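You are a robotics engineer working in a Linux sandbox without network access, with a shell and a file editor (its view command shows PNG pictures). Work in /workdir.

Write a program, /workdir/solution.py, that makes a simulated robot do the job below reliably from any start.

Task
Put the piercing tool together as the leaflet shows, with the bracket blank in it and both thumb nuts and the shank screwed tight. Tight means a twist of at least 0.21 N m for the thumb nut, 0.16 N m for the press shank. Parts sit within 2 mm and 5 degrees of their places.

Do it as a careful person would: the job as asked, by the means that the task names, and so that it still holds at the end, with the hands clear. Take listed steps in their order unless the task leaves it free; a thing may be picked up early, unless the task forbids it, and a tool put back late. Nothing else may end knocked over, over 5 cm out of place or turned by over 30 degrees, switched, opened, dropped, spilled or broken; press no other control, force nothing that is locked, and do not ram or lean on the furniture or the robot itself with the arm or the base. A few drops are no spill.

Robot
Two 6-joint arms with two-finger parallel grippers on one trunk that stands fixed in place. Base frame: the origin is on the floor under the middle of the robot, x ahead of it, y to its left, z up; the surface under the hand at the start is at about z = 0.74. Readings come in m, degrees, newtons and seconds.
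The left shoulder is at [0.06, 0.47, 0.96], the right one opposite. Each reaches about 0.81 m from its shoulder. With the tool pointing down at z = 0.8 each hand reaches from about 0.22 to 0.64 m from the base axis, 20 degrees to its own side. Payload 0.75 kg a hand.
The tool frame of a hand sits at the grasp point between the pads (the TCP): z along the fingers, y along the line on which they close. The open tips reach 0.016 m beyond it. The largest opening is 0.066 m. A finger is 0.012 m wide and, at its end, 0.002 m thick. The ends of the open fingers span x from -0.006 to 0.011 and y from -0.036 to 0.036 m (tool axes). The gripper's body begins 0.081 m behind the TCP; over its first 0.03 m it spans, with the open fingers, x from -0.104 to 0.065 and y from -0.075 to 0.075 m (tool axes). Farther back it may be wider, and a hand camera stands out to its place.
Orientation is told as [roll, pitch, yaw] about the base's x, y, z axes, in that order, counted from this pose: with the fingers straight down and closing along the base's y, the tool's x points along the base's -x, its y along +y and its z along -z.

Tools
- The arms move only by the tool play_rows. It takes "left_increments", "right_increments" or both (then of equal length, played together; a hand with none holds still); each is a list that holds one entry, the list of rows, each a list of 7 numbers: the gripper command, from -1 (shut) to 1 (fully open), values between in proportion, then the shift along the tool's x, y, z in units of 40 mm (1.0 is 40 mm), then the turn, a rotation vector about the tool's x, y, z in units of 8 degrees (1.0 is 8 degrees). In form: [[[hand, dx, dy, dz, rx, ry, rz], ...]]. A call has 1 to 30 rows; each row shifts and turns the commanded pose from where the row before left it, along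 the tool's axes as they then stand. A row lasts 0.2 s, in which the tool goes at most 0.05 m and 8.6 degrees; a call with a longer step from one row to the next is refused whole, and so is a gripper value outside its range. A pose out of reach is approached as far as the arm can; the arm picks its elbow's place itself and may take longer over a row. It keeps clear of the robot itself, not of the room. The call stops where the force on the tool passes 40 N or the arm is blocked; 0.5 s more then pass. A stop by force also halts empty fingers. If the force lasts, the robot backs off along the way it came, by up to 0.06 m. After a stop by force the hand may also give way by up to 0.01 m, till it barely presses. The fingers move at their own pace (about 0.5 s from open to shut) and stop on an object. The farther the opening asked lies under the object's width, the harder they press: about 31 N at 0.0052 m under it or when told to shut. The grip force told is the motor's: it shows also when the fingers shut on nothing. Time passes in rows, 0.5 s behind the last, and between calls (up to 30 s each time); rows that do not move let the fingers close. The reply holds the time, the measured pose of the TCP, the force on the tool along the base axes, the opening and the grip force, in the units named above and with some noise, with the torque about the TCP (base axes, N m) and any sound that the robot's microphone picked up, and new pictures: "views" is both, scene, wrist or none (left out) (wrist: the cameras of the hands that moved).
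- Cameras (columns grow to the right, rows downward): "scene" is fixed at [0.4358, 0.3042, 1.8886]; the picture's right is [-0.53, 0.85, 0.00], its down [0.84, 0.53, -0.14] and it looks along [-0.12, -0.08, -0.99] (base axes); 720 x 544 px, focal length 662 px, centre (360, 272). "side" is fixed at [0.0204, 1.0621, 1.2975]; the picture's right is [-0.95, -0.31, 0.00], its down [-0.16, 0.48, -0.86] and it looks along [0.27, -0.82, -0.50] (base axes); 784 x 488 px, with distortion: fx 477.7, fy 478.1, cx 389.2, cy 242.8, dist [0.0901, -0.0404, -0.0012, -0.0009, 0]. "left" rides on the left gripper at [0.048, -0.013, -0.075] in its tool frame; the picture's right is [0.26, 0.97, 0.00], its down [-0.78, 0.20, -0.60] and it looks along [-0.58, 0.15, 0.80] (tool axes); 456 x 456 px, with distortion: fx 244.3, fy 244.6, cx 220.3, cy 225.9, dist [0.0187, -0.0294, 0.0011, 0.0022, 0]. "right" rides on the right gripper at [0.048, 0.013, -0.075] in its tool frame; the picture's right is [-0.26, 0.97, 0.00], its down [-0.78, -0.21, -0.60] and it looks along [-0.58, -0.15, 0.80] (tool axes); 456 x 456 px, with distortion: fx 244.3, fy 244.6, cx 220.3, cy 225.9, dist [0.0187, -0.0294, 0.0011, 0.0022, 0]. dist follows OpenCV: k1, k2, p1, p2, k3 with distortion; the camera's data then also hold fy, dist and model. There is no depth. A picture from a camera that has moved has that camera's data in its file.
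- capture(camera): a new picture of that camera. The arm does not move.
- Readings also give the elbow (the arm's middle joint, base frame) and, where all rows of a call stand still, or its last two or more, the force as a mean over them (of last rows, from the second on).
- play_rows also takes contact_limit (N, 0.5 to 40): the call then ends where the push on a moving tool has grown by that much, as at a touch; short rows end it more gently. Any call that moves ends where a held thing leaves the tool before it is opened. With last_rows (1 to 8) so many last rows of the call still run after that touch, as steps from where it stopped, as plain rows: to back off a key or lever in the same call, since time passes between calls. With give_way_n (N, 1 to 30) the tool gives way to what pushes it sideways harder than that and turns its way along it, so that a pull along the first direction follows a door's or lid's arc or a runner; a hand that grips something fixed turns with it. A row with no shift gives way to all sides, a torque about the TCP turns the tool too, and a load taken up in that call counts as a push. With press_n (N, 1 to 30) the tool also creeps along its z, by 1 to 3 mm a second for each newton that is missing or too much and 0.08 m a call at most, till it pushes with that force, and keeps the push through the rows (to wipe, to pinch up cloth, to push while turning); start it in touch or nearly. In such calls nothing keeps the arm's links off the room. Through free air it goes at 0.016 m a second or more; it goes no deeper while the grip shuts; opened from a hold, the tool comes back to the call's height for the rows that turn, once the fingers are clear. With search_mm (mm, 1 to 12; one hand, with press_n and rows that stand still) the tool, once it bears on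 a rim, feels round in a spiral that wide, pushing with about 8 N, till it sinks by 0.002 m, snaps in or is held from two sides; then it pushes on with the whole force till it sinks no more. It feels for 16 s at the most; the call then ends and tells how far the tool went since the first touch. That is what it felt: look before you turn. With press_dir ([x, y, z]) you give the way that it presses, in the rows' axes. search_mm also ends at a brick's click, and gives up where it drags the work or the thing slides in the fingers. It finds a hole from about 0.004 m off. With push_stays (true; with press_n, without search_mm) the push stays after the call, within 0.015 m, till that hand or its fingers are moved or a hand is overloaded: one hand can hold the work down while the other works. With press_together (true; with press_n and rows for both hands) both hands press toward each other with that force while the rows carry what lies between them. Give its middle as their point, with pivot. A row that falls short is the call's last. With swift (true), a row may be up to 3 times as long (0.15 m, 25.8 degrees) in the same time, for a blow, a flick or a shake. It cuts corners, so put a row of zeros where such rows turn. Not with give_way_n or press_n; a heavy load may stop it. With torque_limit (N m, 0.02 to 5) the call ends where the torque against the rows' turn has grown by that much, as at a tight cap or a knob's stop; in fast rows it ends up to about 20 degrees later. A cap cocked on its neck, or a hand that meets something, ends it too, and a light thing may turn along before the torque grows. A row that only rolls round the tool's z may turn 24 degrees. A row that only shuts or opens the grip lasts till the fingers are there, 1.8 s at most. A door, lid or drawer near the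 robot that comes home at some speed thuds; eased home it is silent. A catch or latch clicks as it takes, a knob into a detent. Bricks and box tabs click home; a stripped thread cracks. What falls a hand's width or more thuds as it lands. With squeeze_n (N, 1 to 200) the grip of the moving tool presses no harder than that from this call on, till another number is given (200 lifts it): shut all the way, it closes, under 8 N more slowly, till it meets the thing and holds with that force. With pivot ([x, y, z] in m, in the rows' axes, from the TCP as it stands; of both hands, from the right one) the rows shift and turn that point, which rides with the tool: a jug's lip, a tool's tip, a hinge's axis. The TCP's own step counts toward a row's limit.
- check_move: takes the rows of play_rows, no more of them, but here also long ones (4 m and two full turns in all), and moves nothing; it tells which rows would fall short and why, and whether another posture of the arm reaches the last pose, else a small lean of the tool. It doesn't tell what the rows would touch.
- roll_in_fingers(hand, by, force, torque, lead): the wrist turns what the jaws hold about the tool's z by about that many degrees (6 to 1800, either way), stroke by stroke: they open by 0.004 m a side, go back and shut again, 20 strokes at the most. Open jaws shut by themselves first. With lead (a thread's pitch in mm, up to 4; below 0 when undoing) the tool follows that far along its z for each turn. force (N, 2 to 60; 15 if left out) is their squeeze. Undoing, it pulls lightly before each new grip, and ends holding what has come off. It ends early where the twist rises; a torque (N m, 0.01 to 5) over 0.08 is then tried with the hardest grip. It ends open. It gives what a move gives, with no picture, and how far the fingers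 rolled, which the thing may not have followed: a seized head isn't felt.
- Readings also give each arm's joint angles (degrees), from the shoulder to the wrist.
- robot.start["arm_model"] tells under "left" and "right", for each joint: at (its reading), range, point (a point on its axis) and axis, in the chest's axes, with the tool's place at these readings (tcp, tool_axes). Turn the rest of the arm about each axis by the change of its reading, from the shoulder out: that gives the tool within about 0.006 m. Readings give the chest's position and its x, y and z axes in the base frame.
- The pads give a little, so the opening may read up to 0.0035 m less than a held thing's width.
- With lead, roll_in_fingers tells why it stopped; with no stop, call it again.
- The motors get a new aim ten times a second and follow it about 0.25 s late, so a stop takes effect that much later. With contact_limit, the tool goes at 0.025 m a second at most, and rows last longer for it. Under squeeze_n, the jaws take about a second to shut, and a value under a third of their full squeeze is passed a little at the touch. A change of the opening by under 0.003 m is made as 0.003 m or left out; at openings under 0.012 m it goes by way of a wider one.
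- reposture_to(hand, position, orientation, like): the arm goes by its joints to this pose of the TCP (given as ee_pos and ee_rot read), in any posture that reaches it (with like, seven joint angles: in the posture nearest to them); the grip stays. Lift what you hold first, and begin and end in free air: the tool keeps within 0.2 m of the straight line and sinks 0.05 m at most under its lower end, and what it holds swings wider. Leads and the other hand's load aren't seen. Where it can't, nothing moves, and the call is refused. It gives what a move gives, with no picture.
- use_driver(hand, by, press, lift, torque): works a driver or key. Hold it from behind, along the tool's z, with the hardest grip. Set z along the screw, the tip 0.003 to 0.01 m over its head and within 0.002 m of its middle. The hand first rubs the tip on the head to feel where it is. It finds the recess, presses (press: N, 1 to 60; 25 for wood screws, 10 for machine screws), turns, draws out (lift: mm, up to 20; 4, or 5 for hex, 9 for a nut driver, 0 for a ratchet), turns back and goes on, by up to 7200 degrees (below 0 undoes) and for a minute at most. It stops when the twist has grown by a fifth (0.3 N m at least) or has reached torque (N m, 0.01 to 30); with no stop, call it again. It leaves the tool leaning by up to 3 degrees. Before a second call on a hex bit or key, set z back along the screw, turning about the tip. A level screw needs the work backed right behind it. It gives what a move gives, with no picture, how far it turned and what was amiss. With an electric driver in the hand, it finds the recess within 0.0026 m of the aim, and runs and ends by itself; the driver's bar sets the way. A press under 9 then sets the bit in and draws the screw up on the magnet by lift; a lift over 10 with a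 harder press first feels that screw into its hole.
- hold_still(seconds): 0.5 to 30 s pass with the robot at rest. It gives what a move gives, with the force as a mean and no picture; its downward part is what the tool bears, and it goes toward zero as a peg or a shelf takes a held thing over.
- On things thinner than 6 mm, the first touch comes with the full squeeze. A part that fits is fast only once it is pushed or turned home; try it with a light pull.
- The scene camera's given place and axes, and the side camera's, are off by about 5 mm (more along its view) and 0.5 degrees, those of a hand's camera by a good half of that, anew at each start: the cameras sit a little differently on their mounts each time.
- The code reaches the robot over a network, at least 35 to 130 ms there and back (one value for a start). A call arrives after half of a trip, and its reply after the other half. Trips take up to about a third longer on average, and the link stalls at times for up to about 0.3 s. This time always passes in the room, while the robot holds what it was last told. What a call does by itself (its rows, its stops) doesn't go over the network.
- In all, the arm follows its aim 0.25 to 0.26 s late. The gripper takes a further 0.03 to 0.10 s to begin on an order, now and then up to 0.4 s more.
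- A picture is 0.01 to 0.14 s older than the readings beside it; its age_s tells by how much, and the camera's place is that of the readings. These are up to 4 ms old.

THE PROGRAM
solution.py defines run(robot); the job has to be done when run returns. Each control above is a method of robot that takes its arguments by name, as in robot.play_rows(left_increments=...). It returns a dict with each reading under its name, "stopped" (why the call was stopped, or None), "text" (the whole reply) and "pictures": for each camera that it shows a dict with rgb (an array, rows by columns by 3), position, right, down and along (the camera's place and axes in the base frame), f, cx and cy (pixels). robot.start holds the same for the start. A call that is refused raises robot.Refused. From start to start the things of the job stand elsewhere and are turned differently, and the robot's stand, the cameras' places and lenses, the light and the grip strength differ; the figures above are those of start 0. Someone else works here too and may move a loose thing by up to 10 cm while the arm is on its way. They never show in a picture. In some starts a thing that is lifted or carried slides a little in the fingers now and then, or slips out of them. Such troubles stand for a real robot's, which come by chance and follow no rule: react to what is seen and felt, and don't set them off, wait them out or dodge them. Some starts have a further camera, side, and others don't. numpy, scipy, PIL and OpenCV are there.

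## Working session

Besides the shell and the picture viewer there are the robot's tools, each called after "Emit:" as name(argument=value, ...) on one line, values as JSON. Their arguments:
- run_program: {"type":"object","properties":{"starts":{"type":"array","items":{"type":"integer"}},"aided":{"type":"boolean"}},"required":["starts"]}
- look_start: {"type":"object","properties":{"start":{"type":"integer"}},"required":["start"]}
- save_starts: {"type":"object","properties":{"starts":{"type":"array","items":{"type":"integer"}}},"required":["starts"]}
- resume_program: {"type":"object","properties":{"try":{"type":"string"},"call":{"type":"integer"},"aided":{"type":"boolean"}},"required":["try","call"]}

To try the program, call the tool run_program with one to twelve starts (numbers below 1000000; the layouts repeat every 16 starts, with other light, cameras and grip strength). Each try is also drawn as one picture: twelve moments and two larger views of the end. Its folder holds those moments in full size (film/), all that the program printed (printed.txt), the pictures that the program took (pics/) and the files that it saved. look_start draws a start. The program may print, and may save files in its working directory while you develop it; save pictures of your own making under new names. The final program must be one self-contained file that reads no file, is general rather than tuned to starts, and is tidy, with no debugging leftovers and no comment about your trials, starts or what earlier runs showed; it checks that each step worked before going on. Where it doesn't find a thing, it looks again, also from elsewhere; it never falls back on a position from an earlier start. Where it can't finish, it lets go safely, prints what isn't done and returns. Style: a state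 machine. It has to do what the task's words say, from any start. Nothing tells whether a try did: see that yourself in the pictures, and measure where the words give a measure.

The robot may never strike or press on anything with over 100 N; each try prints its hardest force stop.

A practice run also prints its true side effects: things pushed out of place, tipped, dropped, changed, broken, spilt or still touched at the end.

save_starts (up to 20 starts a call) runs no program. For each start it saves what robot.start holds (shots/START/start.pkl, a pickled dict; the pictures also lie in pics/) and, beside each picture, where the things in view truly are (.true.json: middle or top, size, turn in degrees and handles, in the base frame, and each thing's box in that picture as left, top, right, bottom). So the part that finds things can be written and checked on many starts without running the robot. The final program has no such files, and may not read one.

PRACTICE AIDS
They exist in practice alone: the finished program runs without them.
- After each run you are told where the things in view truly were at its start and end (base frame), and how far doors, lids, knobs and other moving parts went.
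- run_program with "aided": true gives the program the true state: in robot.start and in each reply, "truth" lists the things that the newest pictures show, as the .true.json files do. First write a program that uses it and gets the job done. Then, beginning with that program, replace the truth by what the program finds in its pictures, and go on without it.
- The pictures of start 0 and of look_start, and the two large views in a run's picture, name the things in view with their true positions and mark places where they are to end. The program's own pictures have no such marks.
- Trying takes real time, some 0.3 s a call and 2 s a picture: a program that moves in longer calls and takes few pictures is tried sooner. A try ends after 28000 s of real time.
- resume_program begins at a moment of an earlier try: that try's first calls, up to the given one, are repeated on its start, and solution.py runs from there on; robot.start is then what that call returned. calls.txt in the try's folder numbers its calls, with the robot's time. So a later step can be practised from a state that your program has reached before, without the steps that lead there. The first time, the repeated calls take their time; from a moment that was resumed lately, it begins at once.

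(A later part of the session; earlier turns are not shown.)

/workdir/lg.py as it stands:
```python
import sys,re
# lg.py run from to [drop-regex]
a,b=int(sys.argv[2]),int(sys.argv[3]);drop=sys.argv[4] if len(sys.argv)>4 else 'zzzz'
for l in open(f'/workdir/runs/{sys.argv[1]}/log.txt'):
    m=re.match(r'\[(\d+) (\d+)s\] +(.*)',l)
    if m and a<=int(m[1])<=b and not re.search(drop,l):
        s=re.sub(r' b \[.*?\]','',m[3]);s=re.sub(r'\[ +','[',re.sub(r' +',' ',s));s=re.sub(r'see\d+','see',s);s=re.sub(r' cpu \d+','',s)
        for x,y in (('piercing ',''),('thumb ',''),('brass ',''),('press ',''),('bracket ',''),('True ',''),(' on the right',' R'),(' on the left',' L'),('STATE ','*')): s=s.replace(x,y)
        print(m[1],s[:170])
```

View /workdir/v/a.png

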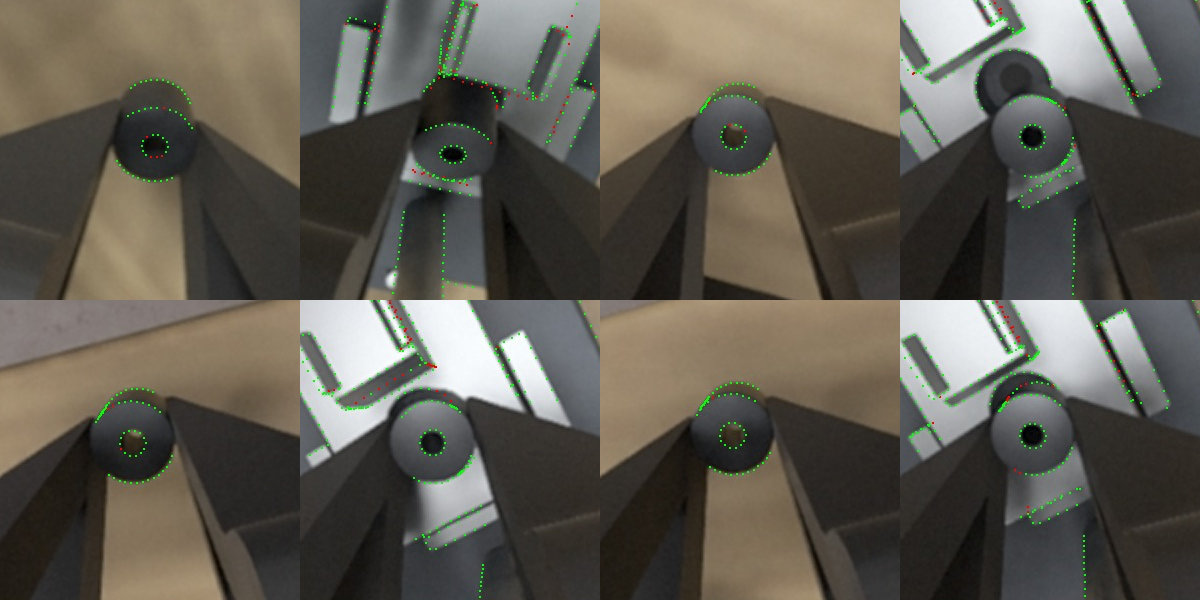

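```bash
cd /workdir && cat src/s25_parts.py src/s27_kinds.py src/s55_clear.py src/s42_body.py
```

```text
# ------------------------------------------------------------------ the things of the job (mm)

POST_X, PUNCH_X = 84.0, 41.2


def base_shape():
    shape = Shape(3).box(-109.75, 109.75, -44.85, 44.85, 1.3, 17.5)
    for end in (1, -1):
        x = end * POST_X
        shape.cone(17.5, 6, 97.9, 6, x, rims=(False, False)).cone(97.9, 6, 101.1, 3.95, x, rims=(False, False))
        shape.cone(101.1, 3.95, 113.7, 3.95, x, rims=(False, False)).cone(113.7, 3.95, 115.7, 2.95, x, rims=(False, True))
        shape.circle(end * PUNCH_X, 0, 18, 3.8)
        shape.box(end * 109.75, end * 131.6, -11.8, 11.8, 1.3, 6.45).cone(6.45, 4.3, 8.9, 4.3, end * 122, rims=(False, True))
        shape.prism(rectangle(end * 64.9, end * 70, -14, 14, 18), rectangle(end * 66.35, end * 70, -14, 14, 24.75))
        for side in (1, -1):
            shape.prism(rectangle(end * 34, end * 58, side * 23, side * 30, 18),
                        rectangle(end * 34, end * 58, side * 24.35, side * 30, 24.75))
    return shape


def die_plate_shape():
    shape = Shape(2).box(-63.75, 63.75, -21.7, 21.7, 0, 12.2).box(-31.3, 31.3, -9, 9, 12.2, 30.2)
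    shape.prism(rectangle(-31.3, 31.3, -9, 9, 30.2), rectangle(-29.35, 29.35, -9, 9, 33.15))
    for end in (1, -1):
        shape.circle(end * PUNCH_X, 0, 12.2, 8.6)
        for side in (1, -1):
            shape.prism(rectangle(end * 17, end * 28, side * 6.35, side * 9, 33.15),
                        rectangle(end * 17, end * 28, side * 8, side * 9, 37.95))
    return shape


def blank_shape():
    def sheet(corners, thickness):
        shape.solid(np.vstack([corners, np.array(corners) - thickness]))

    shape, top, foot = Shape(1.5), 21.0, 1.8
    strip, tab = rectangle(-33, 33, -5.7, 5.7, top), rectangle(4, 12, 5.7, 10.3, top)
    sheet(strip, [0, 0, 1])
    sheet(tab, [0, 0, 1])
    sheet([(x, 10.3, z) for x in (4, 12) for z in (12, top)], [0, 1, 0])
    shape.loop(strip).line(tab[2], tab[3])
    for x in (4, 12):
        shape.line((x, 5.7, top), (x, 10.3, top)).line((x, 10.3, top), (x, 10.3, 12))
    for end in (1, -1):
        sheet([(end * 33.2, y, z) for y in (-5.7, 5.7) for z in (0, top)], [end, 0, 0])
        sheet(rectangle(end * 33, end * 44, -7.5, 7.5, foot), [0, 0, foot])
        sheet(rectangle(end * 42.8, end * 52.3, -16, 16, foot), [0, 0, foot])
        for side in (1, -1):
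            ear = np.array([(52.9, 8), (52.9, 14.45), (50.9, 16.45), (44.4, 16.45), (42.4, 14.45), (42.4, 9)]) * [end, side]
            for a, b in zip(ear, ear[1:]):
                shape.line((*a, foot), (*b, foot))
            shape.line((end * 33, side * 5.7, top), (end * 33.8, side * 5.7, foot))
            shape.line((end * 35, side * 7.7, foot), (end * 40, side * 7.7, foot))
            shape.circle(end * 47.8, side * 11.6, foot, 1.93)
    return shape


def plate_shape(half_width, height, holes):
    shape = Shape(3).box(-99.8, 99.8, -half_width, half_width, 0, height)
    for x, radius in holes:
        shape.circle(x, 0, height, radius).circle(-x, 0, height, radius)
    return shape


def tube_shape(height, radius, bore):
    return Shape(1.2).cone(0, radius, height, radius).circle(0, 0, height, bore)


def punch_shape():
    shape = Shape(1, shading=0.6).cone(0, 2.2, 5, 2.2, rims=(True, False)).cone(5, 2.2, 9, 3.9, rims=(False, False))
    shape.cone(9, 3.9, 38, 3.9, rims=(False, False)).cone(38, 6.9, 47, 6.9, rims=(True, False))
    return shape.cone(47, 6.9, 48, 6.1, rims=(False, True))


def nut_shape():
    return Shape(1.2).cone(0, 7, 4.7, 7, rims=(False, False)).cone(4.7, 14.6, 14.6, 14.6).circle(0, 0, 14.6, 4.15)


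def shank_shape():
    shape = Shape(1.5).cone(0, 13.2, 26, 13.2).cone(26, 10.1, 34, 10.1, rims=(False, False))
    return shape.cone(34, 13.2, 42.4, 13.2, rims=(True, False)).cone(42.4, 13.2, 44, 11.6, rims=(False, True))


def leaflet_shape():
    board = np.array([(-210, -72, 1), (210, -72, 1), (210, 45, 287), (-210, 45, 287)], float)
    return Shape(8).loop(board).solid(np.vstack([board, board + [0, 4, 0]])).solid(
        [(x, y, z) for x in (-200, 200) for y, z in ((-66, 0), (72, 0), (10, 190))])


def finger_shape(opening):
    """Both fingers in the tool's frame."""
    shape = Shape(2)
    for side in (1, -1):
        y = opening / MM / 2
        tip = rectangle(-1.9, 8.4, side * y, side * (y + 0.1), 16.5)
        knuckle = rectangle(-20, 18, side * (y + 4.9), side * (y + 25.3), -35)
        for a, b in zip(tip, knuckle):
            shape.line(a, b)
        shape.line(tip[0], tip[1]).solid(np.vstack([tip, knuckle]))
        for x in (-10, 8.6):
            shape.line((1.9, side * (y + 1.7), -1.4), (x, side * (y + 4.9), -35))
        shape.solid(np.vstack([knuckle, rectangle(-26, 18, side * (y + 4), side * (y + 30), -70)]))
    return shape


class Rest:
    """A way of resting on the table: the thing's pose there, and the turn after which it looks the same."""

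    def __init__(self, period, R=None, shift=(0, 0, 0)):
        self.period = period * DEG
        self.pose = pose(R, np.array(shift) * MM)

    def at(self, x, y, yaw):
        return pose(rot_z(yaw), (x, y, TABLE)) @ self.pose

    def place_of(self, T):
        spot = T @ inverse(self.pose)
        return spot[0, 3], spot[1, 3], np.arctan2(spot[1, 0], spot[0, 0])


def lying(height, radius, period=360):
    return Rest(period, rot_y(90 * DEG), (-height / 2, 0, radius))


WIDEST, PAD_MIDDLE, PAD_HALF_WIDTH, TIPS = 66 * MM, 3.25 * MM, 5.15 * MM, 16.5 * MM
SLIGHT_LEANS = [0] + [way * lean for lean in (3, 6, 10, 15, 20, 26, 32, 38, 44) for way in (1, -1)]
ALL_LEANS = SLIGHT_LEANS + [way * lean for lean in (50, 56, 70, 80, 90, 100, 110) for way in (1, -1)]
SIDE_ON_LEANS = [lean for lean in ALL_LEANS if not -40 < lean < 60]  # the hand's camera sees a slender part from the side


class Grip:
    """How a part is held (mm): across y of one of the frames, so deep past the middle, the fingers nowhere below lowest.

    A grip that fits may take the part right to its seat.
    """

    def __init__(self, width, middle, depth, lowest, on_axis=False, leans=SLIGHT_LEANS, frames=(np.eye(4),), fits=True):
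        self.width, self.fits = width * MM, fits
        self.to_take, self.to_let_go = np.minimum(np.array([width + 9, max(width + 5, 23)]) * MM, WIDEST)
        self.pad = np.array([1.2 * MM if on_axis else PAD_MIDDLE, 0, TIPS - depth * MM])
        self.tools = np.array([frame @ self._tool(lean * DEG, middle * MM, lowest * MM) for frame in frames for lean in leans])

    def _tool(self, lean, middle, lowest):
        """The tool's pose when it leans so far about the line on which the fingers close."""
        R = rot_y(lean) @ TOOL_DOWN
        T = pose(R, middle * UP - R @ self.pad)
        tips = carry(T, [(PAD_MIDDLE + side * PAD_HALF_WIDTH, 0, TIPS) for side in (1, -1)])
        return raised(T, max(0.0, lowest - tips[:, 2].min()))


def frames_at(xs, yaws=(0,), rest=Rest(0)):
    """Frames for a grip: so far along x and so turned on the table, with the part at that rest."""
    return [inverse(rest.pose) @ pose(rot_z(yaw * DEG), (x * MM, 0, 0)) for x in xs for yaw in yaws]


class Kind:
    """A kind of thing; least_share of its outline has to be seen, and its shape is right to within rough (mm).

    Its other grip is for awkward places; by its ends it can be drawn nearer.
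    """

    def __init__(self, name, shape, colour, rests, grip=None, other_grip=None, ends=None, weight=0.0, least_share=0.5, rough=0.15):
        self.name, self.shape, self.colour, self.rests = name, shape, colour, rests
        self.grip, self.grips, self.ends = grip, [grip, other_grip] if other_grip else [grip], ends
        self.weight, self.least_share = weight, least_share
        self.roughness = spread_of(rough, min(2.0, 0.5 * rough * MM / shape.radius / DEG))
        self.period = rests[0].period
        self.round = self.period == 0


LEAFLET = Kind("leaflet", leaflet_shape(), "steel", [Rest(360)], rough=5)
BASE = Kind("base", base_shape(), "steel", [Rest(180)], rough=0.2)
BLOCK = Kind("wooden block", Shape(2).box(-45, 45, -20, 20, 0, 28).circle(24, 0, 28, 4.25).circle(-24, 0, 28, 4.25),
             "orange", [Rest(180)], least_share=0.4, rough=0.6)
DIE_PLATE = Kind("die plate", die_plate_shape(), "steel", [Rest(180)], Grip(18, 22, 7, 14.5),
                 Grip(62.6, 26, 4, 19, leans=ALL_LEANS, frames=frames_at((0,), (-90, 90))), ends=Grip(43.6, 6.5, 4, 2, frames=frames_at((-52, 52))),
                 weight=7, rough=0.25)
BUSH = Kind("die bush", tube_shape(14, 8, 2.5), "steel", [Rest(0), lying(14, 8, 180)], Grip(16, 10.5, 2.5, 7.7, leans=ALL_LEANS))
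BLANK = Kind("bracket blank", blank_shape(), "steel", [Rest(360)], Grip(11.5, 20, 3.6, 16.3, frames=frames_at((-5,), (0, 180))),
             least_share=0.42, rough=0.2)
SPACER = Kind("brass spacer", tube_shape(20, 11, 6.5), "brass", [Rest(0), lying(20, 11, 180)], Grip(22, 15, 4, 10, leans=ALL_LEANS))
SPRING = Kind("die spring", tube_shape(38, 11.5, 6.5), "red", [Rest(0), lying(38, 11.5, 180)],
              Grip(23, 28, 7, 18, leans=ALL_LEANS), least_share=0.45, rough=0.3)
PUNCH_PLATE = Kind("punch plate", plate_shape(19.85, 9.85, [(POST_X, 6.75), (PUNCH_X, 4.45)]), "steel", [Rest(180)],
                   Grip(40, 5.5, 4, 1.5), ends=Grip(40, 5.5, 4, 1.5, frames=frames_at((-88, -45, 45, 88))), weight=6.2, rough=0.25)
PUNCH_LYING, SHANK_LYING = Rest(360, rot_y(84 * DEG), (-24, 0, 3)), lying(44, 13.2)
PUNCH = Kind("piercing punch", punch_shape(), "steel", [Rest(0), PUNCH_LYING], Grip(14, 43, 3, 37, leans=SIDE_ON_LEANS),
             Grip(48, 4.5, 4, 0.6, frames=frames_at((0,), (-90, 90), PUNCH_LYING), fits=False), least_share=0.33, rough=0.3)
TOP_PLATE = Kind("top plate", plate_shape(19.75, 15, [(POST_X, 6.65)]).cone(15, 4, 25, 4, rims=(False, True)), "steel", [Rest(180)],
                 Grip(40, 8, 6, 2), Grip(8, 20.5, 4, 16, leans=(-44, -32, -15, 15, 32, 44), frames=frames_at((0,), range(0, 180, 30)), fits=False),
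                 weight=3.5, rough=0.25)
NUT = Kind("thumb nut", nut_shape(), "brass", [Rest(0)], Grip(29.4, 9.5, 6, 3.5, on_axis=True), least_share=0.45)
SHANK = Kind("press shank", shank_shape(), "steel", [Rest(0), SHANK_LYING], Grip(26, 20, 8, 8, on_axis=True, leans=ALL_LEANS),
             Grip(44, 13, 6, 2, frames=frames_at((0,), (-90, 90), SHANK_LYING), fits=False), weight=1.6)
KINDS = [LEAFLET, BASE, BLOCK, DIE_PLATE, BUSH, BLANK, SPACER, SPRING, PUNCH_PLATE, PUNCH, TOP_PLATE, NUT, SHANK]
TWINS = {PUNCH_PLATE: TOP_PLATE, TOP_PLATE: PUNCH_PLATE}
HOST_PLACES = {host: pose(p=z * MM * UP) for host, z in ((BASE, 0), (DIE_PLATE, 18), (PUNCH_PLATE, 76.4), (TOP_PLATE, 86))}


class Step:
    """A part's seat on a host that is there already (mm).

    Its guide takes it entry over the seat; from drop over the seat it is let go, or screwed down to the torque.
    """

    def __init__(self, kind, host, x, z, entry, drop=0.0, torque=None):
        self.kind, self.host, self.torque = kind, host, torque
        self.seat = pose(p=np.array([x, 0, z]) * MM)
        self.place = HOST_PLACES[host] @ self.seat
        self.entry, self.drop = entry * MM, drop * MM
        self.name = kind.name + ("" if x == 0 else " on the right" if x > 0 else " on the left")


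def pair(kind, host, x, z, **options):
    return [Step(kind, host, end * x, z, **options) for end in (1, -1)]


STEPS = [Step(DIE_PLATE, BASE, 0, 18, entry=6.75),
         *pair(BUSH, DIE_PLATE, PUNCH_X, 0, entry=12.2, drop=7),
         Step(BLANK, DIE_PLATE, 0, 14, entry=19.15, drop=4.2),
         *pair(SPACER, BASE, POST_X, 18, entry=97.7),
         *pair(SPRING, BASE, POST_X, 38, entry=77.7),
         Step(PUNCH_PLATE, BASE, 0, 76.4, entry=39.3),
         *pair(PUNCH, PUNCH_PLATE, PUNCH_X, -28, entry=38, drop=2.5),
         Step(TOP_PLATE, BASE, 0, 86, entry=29.7),
         *pair(NUT, BASE, POST_X, 101, entry=14.7, drop=8, torque=0.21),
         Step(SHANK, TOP_PLATE, 0, 15, entry=10.3, drop=7, torque=0.16)]


# ------------------------------------------------------------------ keeping clear of things

FAR_ENOUGH = 30 * MM


def lattice(first, second, *counts):
    """Points all through the solid between two rectangles."""
    u, v, w = (grid.reshape(-1, 1) for grid in np.meshgrid(*[np.linspace(0, 1, n) for n in counts]))
    a, b, c, d = first[:, None] * (1 - w) + second[:, None] * w
    return ((a * (1 - u) + b * u) * (1 - v) + (d * (1 - u) + c * u) * v) * MM


def hand_points(side, opening):
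    """Points all over a hand in the tool's frame, and the margin that each has to keep."""
    y, camera = opening / MM / 2, -13 if side == "left" else 13
    fingers, body = [], []
    for s in (1, -1):
        knuckle = rectangle(-20, 18, s * (y + 4.9), s * (y + 25.3), -35)
        fingers.append(lattice(rectangle(-1.9, 8.4, s * y, s * (y + 2.5), 16.5), knuckle, 3, 2, 10))
        body.append(lattice(rectangle(-26, 28, s * (y + 9), s * (y + 28), -48),
                            rectangle(-28, 15, s * (y + 9), s * (y + 32), -75), 4, 2, 3))
    for (x0, x1, y0, y1, z0, z1), counts in (((-37, 30, -75, 75, -81, -81), (7, 11, 1)),
                                             ((38, 65, camera - 10, camera + 10, -68, -90), (3, 3, 2)),
                                             ((-113, -60, -22, 22, -96, -134), (4, 4, 2)),
                                             ((-38, 30, -35, 35, -110, -230), (2, 3, 5))):
        body.append(lattice(rectangle(x0, x1, y0, y1, z0), rectangle(x0, x1, y0, y1, z1), *counts))
    fingers, body = np.vstack(fingers), np.vstack(body)
    return np.vstack([fingers, body]), np.concatenate([np.zeros(len(fingers)), np.full(len(body), 3 * MM)])


def part_points(shape):
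    return np.vstack([shape.corners, shape.points[::4]])


def carry_all(poses, points):
    return (points @ poses[:, :3, :3].transpose(0, 2, 1) + poses[:, None, :3, 3]).astype(np.float32)


def room_by_trunk(side, tools):
    """How far the hand stays from where the robot holds it off its trunk, which it does as if the fingers were open."""
    points = hand_points(side, WIDEST)[0]
    ahead, above = (tools[:, axis, :3] @ points.T + tools[:, axis, 3:] - TRUNK.corners[:, axis].max() for axis in (0, 2))
    return np.hypot(np.maximum(ahead, 0), np.maximum(above, 0)).min(1) - 15 * MM


class Obstacles:
    """Solids, each continued straight down to the table: what is clear of them can be reached from above."""

    def __init__(self, bodies):
        self.groups = []
        for shape, T, margin in bodies:
            solids = []
            for corners, _ in shape.solids:
                tops = carry(T, corners)
                planes = ConvexHull(np.vstack([tops, tops * [1, 1, 0]])).equations
                solids.append((np.unique(planes.round(6), axis=0) - [0, 0, 0, margin]).astype(np.float32))
            corners = carry(T, shape.corners)
            self.groups.append(((corners.min(0) - margin) * [1, 1, 0], corners.max(0) + margin, solids))

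    def gaps(self, points, far=FAR_ENOUGH):
        """The distance of each point from the nearest solid, told up to far."""
        flat = points.reshape(-1, 3)
        gaps, least, most = np.full(len(flat), far, np.float32), flat.min(0) - far, flat.max(0) + far
        x, y, z = np.ascontiguousarray(flat.T)
        for low, high, solids in self.groups:
            if (low < most).all() and (high > least).all():
                near = np.nonzero((z < high[2] + far) & (x > low[0] - far) & (x < high[0] + far)
                                  & (y > low[1] - far) & (y < high[1] + far))[0]
                close = flat[near].T
                gaps[near] = np.min([gaps[near]] + [(planes[:, :3] @ close + planes[:, 3:]).max(0) for planes in solids], 0)
        return gaps.reshape(points.shape[:-1])

    def crowding(self, side, opening, tools, least=0.5 * MM):
        """What it costs to have the hand at each of the poses: infinity where it keeps less than the least gap."""
        points, margins = hand_points(side, opening)
        points = carry_all(tools, points)
        gaps, by_trunk = self.gaps(points, 12 * MM), room_by_trunk(side, tools)
        closeness = np.maximum(1 - (gaps - margins) / (8 * MM), 0) ** 2
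        over_table = (points[..., 2] - TABLE - 2.5 * margins).min(1)
        costs = 2 * closeness.max(1) ** 2 + 0.1 * closeness.sum(1) + 4 * np.maximum(1 - by_trunk / (12 * MM), 0) ** 2
        return np.where((gaps.min(1) < least) | (over_table < 0.3 * MM) | (by_trunk < 0), np.inf, costs)


# ------------------------------------------------------------------ the robot's own body (mm)

TRUNK = Shape(50).box(-330, 168, -640, 640, 775, 835)
HAND_BODY = Shape(50).box(-104, 65, -75, 75, -111, -81).box(-130, 45, -45, 45, -215, -111)


def arm_shape(side, q):
    """Rough solids round the links of an arm, in the base frame."""
    T, points, _ = chain(side, q)
    shape, cube = Shape(), 45 * (np.indices((2, 2, 2)).reshape(3, -1).T * 2 - 1)
    for a, b in ((points[0] - 0.1 * UP, points[0]), points[1:3], points[2:4]):
        shape.solid(np.vstack([a / MM + cube, b / MM + cube]))
    for corners, _ in HAND_BODY.solids + finger_shape(WIDEST).solids:
        shape.solid(carry(T, corners) / MM)
    return shape
```

```bash
cd /workdir && python lg.py 026_start18 94 112 | cut -c1-260; echo ...; python lg.py 026_start16 82 88 | cut -c1-260
```

```text
94 see die bush 0.87 n148 d1.0 [-1.2 -0.2 0.2 -0.5 0.1 -0.2]
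94 *bring die bush R
96 move r 223.8 off [3.9 -7.4 1. -0. -0.2 -0.5] F [1.7 0.8 1.6] 
96 *line_up die bush R
98 see base 0.91 n1284 d2.4 [1.9 -0.6 1.3 0. -0.4 -0.2]
98 see die plate 0.77 n2162 d0.4 [-0. -0.1 -0.1 -0. 0. -0. ]
98 see die bush 0.86 n149 d3.2 JUMP [-4.3 -0.6 0.8 0.2 -13.8 -0.5]
98 PRINT Trouble: the die bush has turned in the fingers
98 *recover die bush R
101 move r 69.2 off [-1.1 -0.3 -5.2 -0.1 -0.2 0.3] F [-6.7 -3.9 0.4] 
101 *set_down die bush R
102 move r 267.5 off [-0.3 2.9 -1.9 -0.7 0.7 0.1] F [1. 0.9 1.4] 
103 see die bush 0.87 n148 d2.3 JUMP [4.2 0.3 -1.1 -0.6 12.8 -0.2]
104 move r 11.0 off [-1.2 -0.4 0.4 -0.3 0.6 0.2] F [0.2 0.7 1.9] 
105 move r 4.2 off [-3.6 -2.9 -1. -1.1 0.9 -0.2] F [-3.2 -2. 0.9] 
106 move r 5.2 off [-0.3 -0.4 1.1 -0.4 0.3 -0.3] F [1.3 1.2 -0.6] 
107 move r 3.9 off [-0.8 0. 3.3 -0. 0.3 -0.4] F [-2.9 -3.3 8.9] 
108 grip r 23.0 -> 23.0 0.0 
110 move r 34.7 off [-1.8 -0.1 -0.7 -0. 0.5 0.3] F [-0.9 -0.9 -1.7] 
110 *choose die bush R
111 move r 637.9 off [-0.7 -2. 0.2 0.1 -0.1 -0.5] F [0.2 -2.7 1.4] 
112 survey112 1.1s + blank(286,-327,-86) - 
112 plan die bush(324,-200) right lean 15 cost 6.5 stop None
112 plan die bush(611,-98) right lean 26 cost 11.5 stop None
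112 *pick die bush R
...
82 see die bush 0.78 n156 d1.6 [-0.3 0.6 -0. -1.3 -1.2 -0. ]
82 *bring die bush R
83 move l 93.1 off [-1.8 -2.5 4.3 -0.6 -0.4 0.1] F [1.2 -2.6 3. ] 
83 *line_up die bush R
85 see base 0.86 n1226 d1.3 [0.1 -0.8 -0.1 -0.3 -0.1 0. ]
85 see die plate 0.75 n1840 d2.1 [0. 0.8 0.2 -0. 0.2 -0.3]
85 see die bush 0.79 n149 d2.8 JUMP [2.8 0.2 -0.9 0.2 18.6 -0.3]
85 PRINT Trouble: the die bush has turned in the fingers
85 *recover die bush R
87 move l 59.8 off [0.4 1.3 -2.9 0.1 0.2 0. ] F [0.5 0.8 -2.6] 
87 *set_down die bush R
88 move l 206.3 off [-1.3 1.3 -0.6 0.5 0.1 0.3] F [-0.4 -1.1 0.1] 
```

```bash
cd /workdir && cat src/s35_fit.py src/s20_shape.py; python lg.py 026_start18 150 200 | grep -v "^[0-9]* grip" | cut -c1-150 | sed -n 1,75p
```

```text
# ------------------------------------------------------------------ fitting a shape's edges to a picture

class Outline:
    """The edges that a shape at the pose T (camera's frame) should show, with their motion in the picture."""

    def __init__(self, picture, shape, T, hidden):
        self.picture, self.shape = picture, shape
        eye = inverse(T)[:3, 3]
        points, tangents = shape.edges(eye)
        seen = carry(T, points)
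        keep = np.nonzero((seen[:, 2] > 15 * MM) & picture.covers(picture.project(seen), 4))[0]
        keep = keep[~shape.hides(points[keep], eye)]
        keep = keep[~hidden(seen[keep])]
        self.points, self.tangents = points[keep], tangents[keep]
        self.move_to(T)
        self.in_view = self.spans.sum() >= 20

    def move_to(self, T):
        self.pose = T
        seen = carry(T, self.points)
        self.pixels = self.picture.project(seen)
        slopes = np.stack([self.picture.project(seen + 1e-5 * axis) - self.pixels for axis in np.eye(3)], 2) / 1e-5
        run = np.einsum("nij,nj->ni", slopes, self.tangents @ T[:3, :3].T) * self.shape.spacing * MM
        self.spans = np.linalg.norm(run, axis=1) + 1e-9
        self.normals = run[:, ::-1] * [-1, 1] / self.spans[:, None]
        self.motion = np.concatenate([slopes, np.cross((seen - T[:3, 3])[:, None], slopes)], 2)
        self.across = np.einsum("ni,nij->nj", self.normals, self.motion)

    def likely_steps(self, root, count):
        """The best distinct steps of a grid over the spread root @ root.T, and whether that grid was coarse."""
        picks = np.searchsorted(np.cumsum(self.spans), (np.arange(110) + 0.5) / 110 * self.spans.sum())
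        _, sizes, ways = np.linalg.svd(self.across[picks] @ root / np.sqrt(len(picks)), full_matrices=False)
        stride = 0.9
        while np.prod(2 * np.floor(3.2 * sizes / stride) + 1) > 40000:
            stride *= 1.1
        reach = np.floor(3.2 * sizes / stride)
        grid = np.stack(np.meshgrid(*[np.arange(-n, n + 1) for n in reach]), -1).reshape(-1, 6)
        steps = grid * stride / np.maximum(sizes, 1e-9)
        inside = (steps ** 2).sum(1) < 3.6 ** 2
        grid, steps = grid[inside], steps[inside] @ ways
        shifts = (steps.astype(np.float32) @ (self.motion[picks] @ root).reshape(-1, 6).T.astype(np.float32))
        spots = (shifts + (self.pixels[picks].ravel() + 0.5).astype(np.float32)).astype(np.int32)
        turn = np.round(np.arctan2(self.normals[picks, 1], self.normals[picks, 0]) / (np.pi / 8)).astype(int) % 8
        merit = self.picture.ridges(self.shape.shading)[
            turn, spots[:, 1::2].clip(0, self.picture.height - 1), spots[:, ::2].clip(0, self.picture.width - 1)].mean(1)
        merit -= 0.005 * (steps ** 2).sum(1)
        best = []
        while len(best) < count and merit.max() > max(0.05, 0.75 * (best[0][0] if best else 0)):
            k = merit.argmax()
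            best.append((merit[k], steps[k]))
            merit[((grid - grid[k]) ** 2).sum(1) * stride ** 2 < 4] = -1
        return [step for _, step in best] or [np.zeros(6)], stride > 1.3

    def settle(self, expected, root, reaches):
        """Moves the pose onto the picture's edges; sets share, the part of the outline that was found."""
        for reach in reaches:
            offsets, sure = self.picture.nearest_edges(self.pixels, self.normals, reach, self.shape.shading)
            weights = sure * np.minimum(self.spans / 4, 1) / 0.35 ** 2 / (1 + (offsets / (0.4 * reach)) ** 2) ** 2
            self.information = self.across.T @ (self.across * weights[:, None])
            self.pull = self.across.T @ (weights * offsets) + self.information @ between(expected, self.pose)
            self.deviation = np.linalg.solve(np.eye(6) + root.T @ self.information @ root, root.T @ self.pull)
            self.found = sure * np.exp(-0.5 * (offsets / 0.8) ** 2)
            self.move_to(nudged(expected, root @ self.deviation))
        self.share = float(self.found @ self.spans / self.spans.sum())
        self.merit = self.share - 0.004 * self.deviation @ self.deviation
        return self


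def fit_outline(picture, shape, expected, spread, hidden):
    """The outline that fits best near the expected pose, or None where too little of it is in view."""
    values, vectors = np.linalg.eigh(spread)
    root = vectors * np.sqrt(np.maximum(values, 0))

    def settled(T, reaches):
        outline = Outline(picture, shape, T, hidden)
        return outline.settle(expected, root, reaches) if outline.in_view else None

    centre, best = Outline(picture, shape, expected, hidden), None
    for scale in (1.0, 0.3):
        if not centre.in_view:
            break
        steps, coarse = centre.likely_steps(scale * root, 4)
        rivals = [settled(nudged(centre.pose, scale * root @ step), (3, 2, 2, 1.5)) for step in steps] + [best]
        centre = best = max(filter(None, rivals), key=lambda outline: outline.merit, default=None)
        if best is None or not coarse:
            break
    return best and settled(best.pose, (2, 1.5, 1.5))


# ------------------------------------------------------------------ shapes

def rectangle(x0, x1, y0, y1, z):
    return np.array([[x0, y0, z], [x1, y0, z], [x1, y1, z], [x0, y1, z]], float)


def ring(x, y, z, radius, count):
    a = np.arange(count) * 2 * np.pi / count
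    return np.stack([x + radius * np.cos(a), y + radius * np.sin(a), np.full(count, float(z))], 1)


class Shape:
    """The edges that a thing shows and the convex solids that it fills; built in mm, kept in m."""

    def __init__(self, spacing=2.0, shading=1.0):
        self.spacing = spacing
        self.shading = shading  # how much brightness counts beside colour in finding the edges
        self.points = np.zeros((0, 3))
        self.tangents = np.zeros((0, 3))
        self.cones = []
        self.solids = []

    def _add_edge(self, points, tangents):
        self.points = np.vstack([self.points, points * MM])
        self.tangents = np.vstack([self.tangents, tangents])

    def _shares(self, span):
        count = int(span / self.spacing + 0.137) + 1
        return (np.arange(count)[:, None] + 0.5) / count

    def line(self, a, b):
        a, b = np.array(a, float), np.array(b, float)
        shares = self._shares(length(b - a))
        self._add_edge(a + shares * (b - a), np.tile((b - a) / length(b - a), (len(shares), 1)))
        return self

    def loop(self, corners):
        for a, b in zip(corners, np.roll(corners, -1, 0)):
            self.line(a, b)
        return self

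    def circle(self, x, y, z, radius):
        unit = ring(0, 0, 0, 1, max(12, len(self._shares(2 * np.pi * radius))))
        self._add_edge([x, y, z] + radius * unit, np.cross(UP, unit))
        return self

    def solid(self, corners):
        corners = np.asarray(corners, float) * MM
        planes = ConvexHull(corners).equations
        first = np.unique(planes.round(7), axis=0, return_index=True)[1]
        self.solids.append((corners, planes[first]))
        return self

    def prism(self, bottom, top):
        for a, b in zip(bottom, top):
            self.line(a, b)
        return self.loop(bottom).loop(top).solid(np.vstack([bottom, top]))

    def box(self, x0, x1, y0, y1, z0, z1):
        return self.prism(rectangle(x0, x1, y0, y1, z0), rectangle(x0, x1, y0, y1, z1))

    def cone(self, z0, r0, z1, r1, x=0.0, y=0.0, rims=(True, True)):
        for z, r, shown in ((z0, r0, rims[0]), (z1, r1, rims[1])):
            if shown:
                self.circle(x, y, z, r)
        shares = self._shares(z1 - z0)
        self.cones.append((np.array([x, y, z0, r0, z1, r1]) * MM, shares))
        return self.solid(np.vstack([ring(x, y, z0, r0, 16), ring(x, y, z1, r1, 16)]))

    def edges(self, eye):
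        """Points and tangents of all edges, with the outlines of round parts as seen from eye."""
        points, tangents = [self.points], [self.tangents]
        for (x, y, z0, r0, z1, r1), shares in self.cones:
            dx, dy = eye[0] - x, eye[1] - y
            cosine = (r0 + (r1 - r0) * (eye[2] - z0) / (z1 - z0)) / max(np.hypot(dx, dy), 1e-9)
            if abs(cosine) >= 1:
                continue
            for side in (1, -1):
                a = np.arctan2(dy, dx) + side * np.arccos(cosine)
                low = np.array([x + r0 * np.cos(a), y + r0 * np.sin(a), z0])
                high = np.array([x + r1 * np.cos(a), y + r1 * np.sin(a), z1])
                points.append(low + shares * (high - low))
                tangents.append(np.tile((high - low) / length(high - low), (len(shares), 1)))
        return np.vstack(points), np.vstack(tangents)

    def hides(self, points, eye, grown=0.0):
        """Which of the points lie behind or in one of the solids as seen from eye."""
        hidden = np.zeros(len(points), bool)
        spans = np.linalg.norm(points - eye, axis=1)
        rays = (points - eye) / spans[:, None]
        for corners, planes in self.solids:
            middle = corners.mean(0)
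            size = np.linalg.norm(corners - middle, axis=1).max() + 2 * grown
            near = ~hidden & (length(middle - eye) ** 2 - (rays @ (middle - eye)) ** 2 < size ** 2)
            if near.any():
                rate = rays[near] @ planes[:, :3].T
                meet = (grown - planes[:, :3] @ eye - planes[:, 3]) / np.where(np.abs(rate) < 1e-12, 1e-12, rate)
                enter = np.where(rate <= -1e-12, meet, 0).max(1)
                leave = np.minimum(np.where(rate > -1e-12, meet, np.inf).min(1), spans[near])
                hidden[near] = leave - np.maximum(enter, 0) > 0.3 * MM
        return hidden

    def corners(self):
        return np.vstack([corners for corners, _ in self.solids])

    def middle(self):
        return (self.corners.min(0) + self.corners.max(0)) / 2

    def radius(self):
        return np.linalg.norm(self.corners - self.middle, axis=1).max()


150 move r 8.1 off [-1.3 -2.1 -2.4 -0.5 0.4 -0.2] F [-2.7 -0.5 1.8] 
151 see die bush 0.81 n239 d1.9 [1.3 -0.4 -0.5 0.1 -0. -0. ]
152 move r 3.5 off [-0.7 -0.5 -1.2 -0.1 0.2 -0.1] F [-2.7 -1.6 0.9] 
153 *lift die bush R
154 move r 15.8 off [0.5 0.6 -0.8 0.2 -0. 0.3] F [1.9 0.7 -1.9] 
155 see die bush 0.85 n165 d1.0 [-0.5 -0.3 -0.3 -0.4 0.4 -0.1]
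155 *bring die bush R
156 move r 268.4 off [1.4 -3.3 0.4 -0. 0.2 -0.4] F [1.2 0.1 0.8] 
156 *line_up die bush R
157 see base 0.91 n1270 d1.3 [0.5 -0.5 0.9 0.1 -0.1 -0. ]
157 see die plate 0.76 n2096 d0.6 [0. 0.1 0.1 -0.1 -0. -0. ]
157 see die bush 0.82 n151 d2.2 JUMP [-3.6 -0.2 1.1 -0.6 -10.6 -0.5]
158 move r 5.9 off [4.2 -0.3 2.4 -0.2 -0.6 -0. ] F [7.4 5. -0.8] 
159 move r 4.9 off [3.6 -2.8 0.6 0.1 -0.5 -0.3] F [8.2 3.7 0.9] 
160 move r 4.8 off [3.7 -3.1 0.2 0.1 -0.2 -0.2] F [5.9 1. -0.1] 
161 move r 4.9 off [3.9 -3. 0.1 0. -0.3 -0.5] F [6.5 1. -0.2] 
162 move r 4.9 off [3.5 -3.3 0.4 -0.1 -0.2 -0.3] F [3.4 -2.4 -3.3] 
163 see base 0.91 n1188 d1.4 [0.5 0.7 0.2 0.1 -0.1 0.1]
163 see die plate 0.75 n2250 d1.1 [0.1 0.2 0. 0.1 -0.1 -0. ]
163 see die bush 0.87 n143 d1.4 JUMP [-1.2 -0.3 0.2 0.3 -4.3 0.1]
163 PRINT Trouble: the die bush has turned in the fingers
163 *recover die bush R
166 move r 89.1 off [-9.2 7.1 -2.9 0. 0.6 0.9] F [0.2 -0.6 -1.8] 
166 *set_down die bush R
167 move r 220.3 off [-4.3 1.6 -0.4 -0.4 0.2 -0.2] F [0.6 1.1 1.2] 
168 see base 0.90 n221 d2.6 [0.5 -0.4 0.5 0.3 0.3 -0.4]
168 see die bush 0.85 n141 d0.7 [-0.2 -0.1 0.9 0.4 1.2 0.3]
169 move r 8.5 off [-1.6 -3. -2.1 -0.9 0.7 -0.3] F [-3.3 -4.1 1. ] 
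170 move r 5.1 off [-0.7 -0.6 0.4 -0.3 0.3 -0.2] F [-3.3 -2.9 1.1] 
171 move r 4.6 off [-0.1 0.7 2.2 -0. 0. -0.3] F [-1.6 -2.6 1.4] 
172 move r 5.0 off [-0.1 0.3 1.5 0.2 0. -0.3] F [-0.5 -0.9 0. ] 
173 move r 3.5 off [-0.3 1. 1.6 0.2 0.1 -0. ] F [-2.3 -2.5 1. ] 
174 move r 3.2 off [-0.2 1. 3. 0.2 0.1 -0. ] F [-4.1 -5.4 5.5] 
177 move r 34.7 off [-0.7 2.5 2.2 0.6 0.1 0.3] F [0.4 -0.3 -2.4] 
177 *choose die bush R
179 move r 754.9 off [0.4 -1.2 1.3 -0.3 -0.1 -0.1] F [-0.4 -2.7 0.4] 
180 survey180 0.5s + - 
180 plan die bush(325,-67) right lean 15 cost 6.6 stop None
180 plan die bush(611,-98) right lean 32 cost 12.1 stop None
180 *pick die bush R
183 move r 749.4 off [-1.4 0.2 0.8 -0.1 0.2 0.4] F [-3.7 -4. -0.2] 
184 see base 0.85 n932 d1.7 [0.6 -0.5 -0.1 -0. 0.2 0.1]
184 see die bush 0.83 n166 d1.6 [-0.5 0.8 -0.8 -0. -0.3 -0. ]
184 see shank 0.76 n316 d1.5 [0.1 -3.5 0.4 -0. 0. 1.2]
184 see blank False 0.19 n346 d1.3 [3.8 2. 0. -0. 0. -0.5]
186 move r 24.9 off [-0.4 -2.4 0.7 -0.1 0.1 -0.2] F [1.3 1.4 1. ] 
187 move r 2.4 off [-0.6 -1.3 -1.4 -0.5 0.1 -0.3] F [-1.3 -2.3 0.8] 
188 move r 10.0 off [0.3 1.4 1.4 0.2 -0.1 -0.2] F [-3. -3.7 1.5] 
189 move r 10.0 off [0.9 1.2 1.2 0.3 -0.2 -0.3] F [-1.1 -2.7 1.8] 
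190 move r 3.1 off [0.8 0.8 0.2 0.2 -0.2 -0.4] F [-1.8 -2.5 1.9] 
191 see die bush 0.79 n240 d2.5 [1. -0.3 -1.5 0.2 -0.2 -0. ]
192 move r 1.3 off [-0.1 0.3 0.5 -0.1 -0. -0.2] F [0.7 0. -0.5] 
193 *lift die bush R
194 move r 15.9 off [0.2 1.6 -0.7 0.4 -0.2 0.3] F [1.1 2.6 -1.8] 
195 see die bush 0.89 n158 d0.7 [-0.1 -0.2 0.3 -0.1 -0.1 -0. ]
195 *bring die bush R
196 move r 202.2 off [1.5 -1.8 0.2 -0.1 -0. -0.4] F [0.5 0.8 0. ] 
196 *line_up die bush R
197 see base 0.91 n1263 d1.0 [0.3 -0.4 0.5 -0. -0.2 -0. ]
197 see die plate 0.76 n2138 d0.5 [-0. -0.1 0. -0. -0. 0. ]
197 see die bush 0.80 n158 d0.5 [-0. -0. 0.3 -0.3 0.8 -0.1]
198 move r 4.0 off [2.3 -1.5 -1.8 0.2 -0.1 -0.1] F [3.3 1.7 0.2] 
199 move r 3.2 off [2.4 -0.3 2.1 0. -0.5 0.1] F [2.2 -0.2 -0.7] 
200 move r 3.2 off [1.8 -1.4 -1. 0. -0.2 -0.1] F [-2.4 -4.7 -0.8] 
```

```bash
cd /workdir && cat src/s45_arm.py; python lg.py 026_start18 200 216 | cut -c1-150
```

```text
# ------------------------------------------------------------------ driving an arm

ROW_SHIFT, ROW_TURN, ROWS_PER_CALL = 40 * MM, 8 * DEG, 30
SAG = np.array([0, 0.16, 0.14, 0.5, 0.5, 0]) * DEG  # for each N m of load
PLAY, PLAY_UNDER_LOAD = np.array([[0.27, 0.22, 0.2, 0, 0, 0], [0, 0.07, 0.09, 0, 0, 0]]) * DEG
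LEARNING = np.array([0.7, 0.7, 0.7, 0.35, 0.35, 0.35])
MOST_BIAS = np.array([1, 1.2, 1.6, 2, 2, 2]) * DEG  # beyond that, something is in the way
UNMOVED = np.array([0.04, 0.04, 0.05, 0, 0, 0]) * DEG


class Arm:
    """Moves one arm, in the terms of its own readings, and makes up for the sag and the play of its joints.

    A joint follows its aim only once that leads it by the joint's play. What the joints are off beyond that is
    learnt as bias. The commanded pose is kept count of, since rows only tell how it is to change.
    """

    def __init__(self, robot, side):
        self.robot, self.side = robot, side
        self.grip, self.payload = 1.0, 0.0
        self.bias, self.heading = np.zeros(6), np.zeros(6)
        self.note(robot.start)
        self.aim, self.aim_known = self.joints, False

    def note(self, reply):
        side = self.side
        mirror = -1 if side == "left" else 1
        q = np.radians(reply[side + "_joint angles"])[[0, 1, 3, 4, 5, 6]] * [mirror, 1, 1, mirror, 1, mirror]
        told = pose(Rotation.from_euler("xyz", reply[side + "_ee_rot"], degrees=True).as_matrix() @ TOOL_DOWN,
                    reply[side + "_ee_pos"])
        weights = np.array([8, 8, 8, 1, 1, 1])
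        J = jacobian(side, q) * weights[:, None]
        self.joints = q + np.linalg.solve(J.T @ J + np.eye(6), J.T @ (weights * between(tool_at(side, q), told)))
        self.opening = reply[side + "_opening"]
        self.force = np.array(reply[side + "_contact_force"], float)
        self.reply = reply

    def _aim_for(self, q, heading):
        load = gravity_load(self.side, q) - 1.3 * self.payload * jacobian(self.side, q)[2]
        return q - SAG * load - self.bias + heading * (PLAY + PLAY_UNDER_LOAD * np.abs(load))

    def softness(self):
        """How far the tool stays over its aim for each newton that holds it up."""
        return 1.3 * SAG @ jacobian(self.side, self.joints)[2] ** 2

    def guess_aim(self):
        """For after a call that has moved the commanded pose by itself."""
        self.aim, self.aim_known = self._aim_for(self.joints, 0), False

    def reset_aim(self):
        """Commands the present aim outright; for free air."""
        T = tool_at(self.side, self.aim)
        self.note(self.robot.reposture_to(
            hand=self.side, position=T[:3, 3].tolist(), like=self.reply[self.side + "_joint angles"],
            orientation=Rotation.from_matrix(T[:3, :3] @ TOOL_DOWN).as_euler("xyz", degrees=True).tolist()))
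        self.bias, self.aim_known = np.zeros(6), True

    def _timed(self, path, pace):
        """One point of path for each row: at most pace apart, and closer at both ends."""
        path = np.vstack([self.joints, path])
        poses = [tool_at(self.side, q) for q in path]
        steps = np.array([between(A, B) for A, B in zip(poses, poses[1:])])
        spans = np.max([np.linalg.norm(steps[:, :3], axis=1), np.linalg.norm(steps[:, 3:], axis=1) * pace / (7.5 * DEG),
                        np.abs(np.diff(path, axis=0)).max(1) * pace / (9 * DEG)], 0)
        along = np.concatenate([[0], np.cumsum(spans + 1e-9)])
        for count in range(1, 400):
            sizes = np.minimum(np.minimum(np.arange(count) + 1, count - np.arange(count)) * 12 * MM, pace)
            if sizes.sum() >= along[-1]:
                break
        marks = np.cumsum(sizes) * along[-1] / sizes.sum()
        return np.stack([np.interp(marks, along, joint) for joint in path.T], 1)

    def _rows_along(self, path):
        """For each row: the row, the aim that it leads to and the joints that are then due."""
        rows, last, due, self.heading = [], self.aim, self.joints, np.zeros(6)
        for q in path:
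            moves = np.abs(q - due) >= UNMOVED
            self.heading = np.where(moves, np.sign(q - due), self.heading)
            due = np.where(moves, q, due)
            aim = self._aim_for(due, self.heading)
            step = between(tool_at(self.side, last), tool_at(self.side, aim))
            count = int(max(length(step[:3]) / (1.2 * ROW_SHIFT), length(step[3:]) / (1.05 * ROW_TURN))) + 1
            aims = np.linspace(last, aim, count + 1)
            for start, end in zip(aims, aims[1:]):
                A = tool_at(self.side, start)
                step = between(A, tool_at(self.side, end))
                row = np.concatenate([[self.grip], step[:3] @ A[:3, :3] / ROW_SHIFT, step[3:] @ A[:3, :3] / ROW_TURN])
                rows.append((row.tolist(), end, due))
            last = aim
        return rows

    def play(self, rows, **options):
        self.note(self.robot.play_rows(**{self.side + "_increments": [rows]}, **options))
        return self.reply["stopped"]

    def follow(self, path, pace=36 * MM, **options):
        """Passes along the joints of path; returns why it was stopped, or None."""
        plan = self._rows_along(self._timed(path, pace))
        for first in range(0, len(plan), ROWS_PER_CALL):
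            rows, aims, dues = zip(*plan[first:first + ROWS_PER_CALL])
            stopped = self.play(list(rows), **options)
            if stopped or "out of reach" in self.reply["text"] or np.abs(self.joints - dues[-1]).max() > 8 * DEG:
                self.guess_aim()
                return stopped or "the " + self.side + " arm fell short"
            self.aim = aims[-1]
        self.bias = np.clip(self.bias + LEARNING * (self.joints - dues[-1]), -MOST_BIAS, MOST_BIAS)
        return None

    def relax(self):
        """Aims at where the arm is, so that no joint presses on."""
        self.follow([self.joints])

    def roll(self, angle):
        """Turns the last joint alone; returns why it was stopped, or None."""
        count = int(abs(angle) / (21 * DEG)) + 1
        stopped = self.play([[self.grip, 0.0, 0.0, 0.0, 0.0, 0.0, angle / count / ROW_TURN]] * count)
        self.aim = self.aim + [0, 0, 0, 0, 0, angle]
        if stopped:
            self.guess_aim()
        return stopped

    @property
    def twist(self):
        """The torque (N m) with which the wrist turns clockwise, as seen along the fingers."""
        return -tool_at(self.side, self.joints)[:3, 2] @ self.reply[self.side + "_ft_torque"]

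    def grips(self, width):
        return -4.5 * MM < self.opening - width < 2.5 * MM

    def set_opening(self, opening, **options):
        self.grip = float(np.clip(2 * opening / WIDEST - 1, -1, 1))
        self.rest(**options)

    def rest(self, rows=1, **options):
        return self.play([[self.grip] + [0.0] * 6] * rows, **options)

    def capture(self):
        """A picture from the hand's camera, taken once the arm has come to rest."""
        for _ in range(4):
            before = tool_at(self.side, self.joints)
            self.rest(views="wrist")
            if length(between(before, tool_at(self.side, self.joints))[:3]) < 1.5 * MM:
                break
        return Picture(self.reply["pictures"][self.side])


200 move r 3.2 off [1.8 -1.4 -1. 0. -0.2 -0.1] F [-2.4 -4.7 -0.8] 
201 move r 2.6 off [2.3 -0.4 2.7 -0. -0.1 -0.1] F [1.2 -0.9 -0.7] 
202 move r 3.5 off [1.8 -0.8 -0.6 0.1 -0.2 -0.1] F [-0.1 -3.7 -0.8] 
203 see base 0.91 n1236 d0.6 [-0.3 -0.1 0.1 -0. 0. 0. ]
203 see die plate 0.73 n2158 d0.8 [-0.1 -0.1 0.1 -0.1 -0. 0. ]
203 see die bush 0.88 n118 d2.2 JUMP [-3.4 -0.3 1.3 -0.3 -10.2 -0.5]
204 move r 5.5 off [3.9 3.2 0.7 0.1 -1.6 0.7] F [25.6 19.9 -8.8] 
205 move r 5.1 off [3.9 -6. 1.3 0. 0.1 -0.7] F [11.4 5.7 -3. ] 
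206 move r 7.3 off [4.2 -7.3 -1.2 -0.2 0.3 -1. ] F [11.7 3. 0.5] 
207 move r 8.4 off [4.3 -7.1 -1. -0.5 0.3 -1. ] F [7.8 0.6 0. ] 
208 move r 8.4 off [3.9 -7.2 -1.2 -0.1 0.1 -0.8] F [-0.8 -6.7 1.1] 
209 see base 0.91 n1282 d1.5 [0.8 0.8 0.2 0.1 -0.1 -0. ]
209 see die plate 0.77 n2087 d2.9 [0.1 1.3 -0. 0.1 -0. -0. ]
209 see die bush 0.83 n141 d1.2 [1.1 0.3 -1.8 -0.4 0.3 -0.1]
210 move r 9.0 off [3.5 -4.2 0.6 0.1 0.2 -0.2] F [-2.8 -7. 1. ] 
211 move r 5.5 off [3.3 -4.3 0.1 -0. 0.1 -0.2] F [3.4 -1.7 -1.3] 
212 move r 5.4 off [3.5 -4.2 0.1 0.1 0.1 -0.5] F [5.1 -0.6 -2.1] 
213 move r 5.4 off [3.7 -3.6 -0.3 0.1 -0.1 -0.6] F [7.5 0.8 0.4] 
214 move r 5.1 off [3.7 -3.5 0. -0. -0.1 -0.6] F [4.9 -0.2 -2.1] 
214 *insert die bush R
215 move r 6.0 off [3.8 -2.7 2.9 -0. -0.2 -0.4] F [4.5 -1.8 1.1] 
216 move r 7.5 off [4. -2.4 3.9 0.2 -0.4 -0.5] F [0.9 -3.3 1.9] 
```

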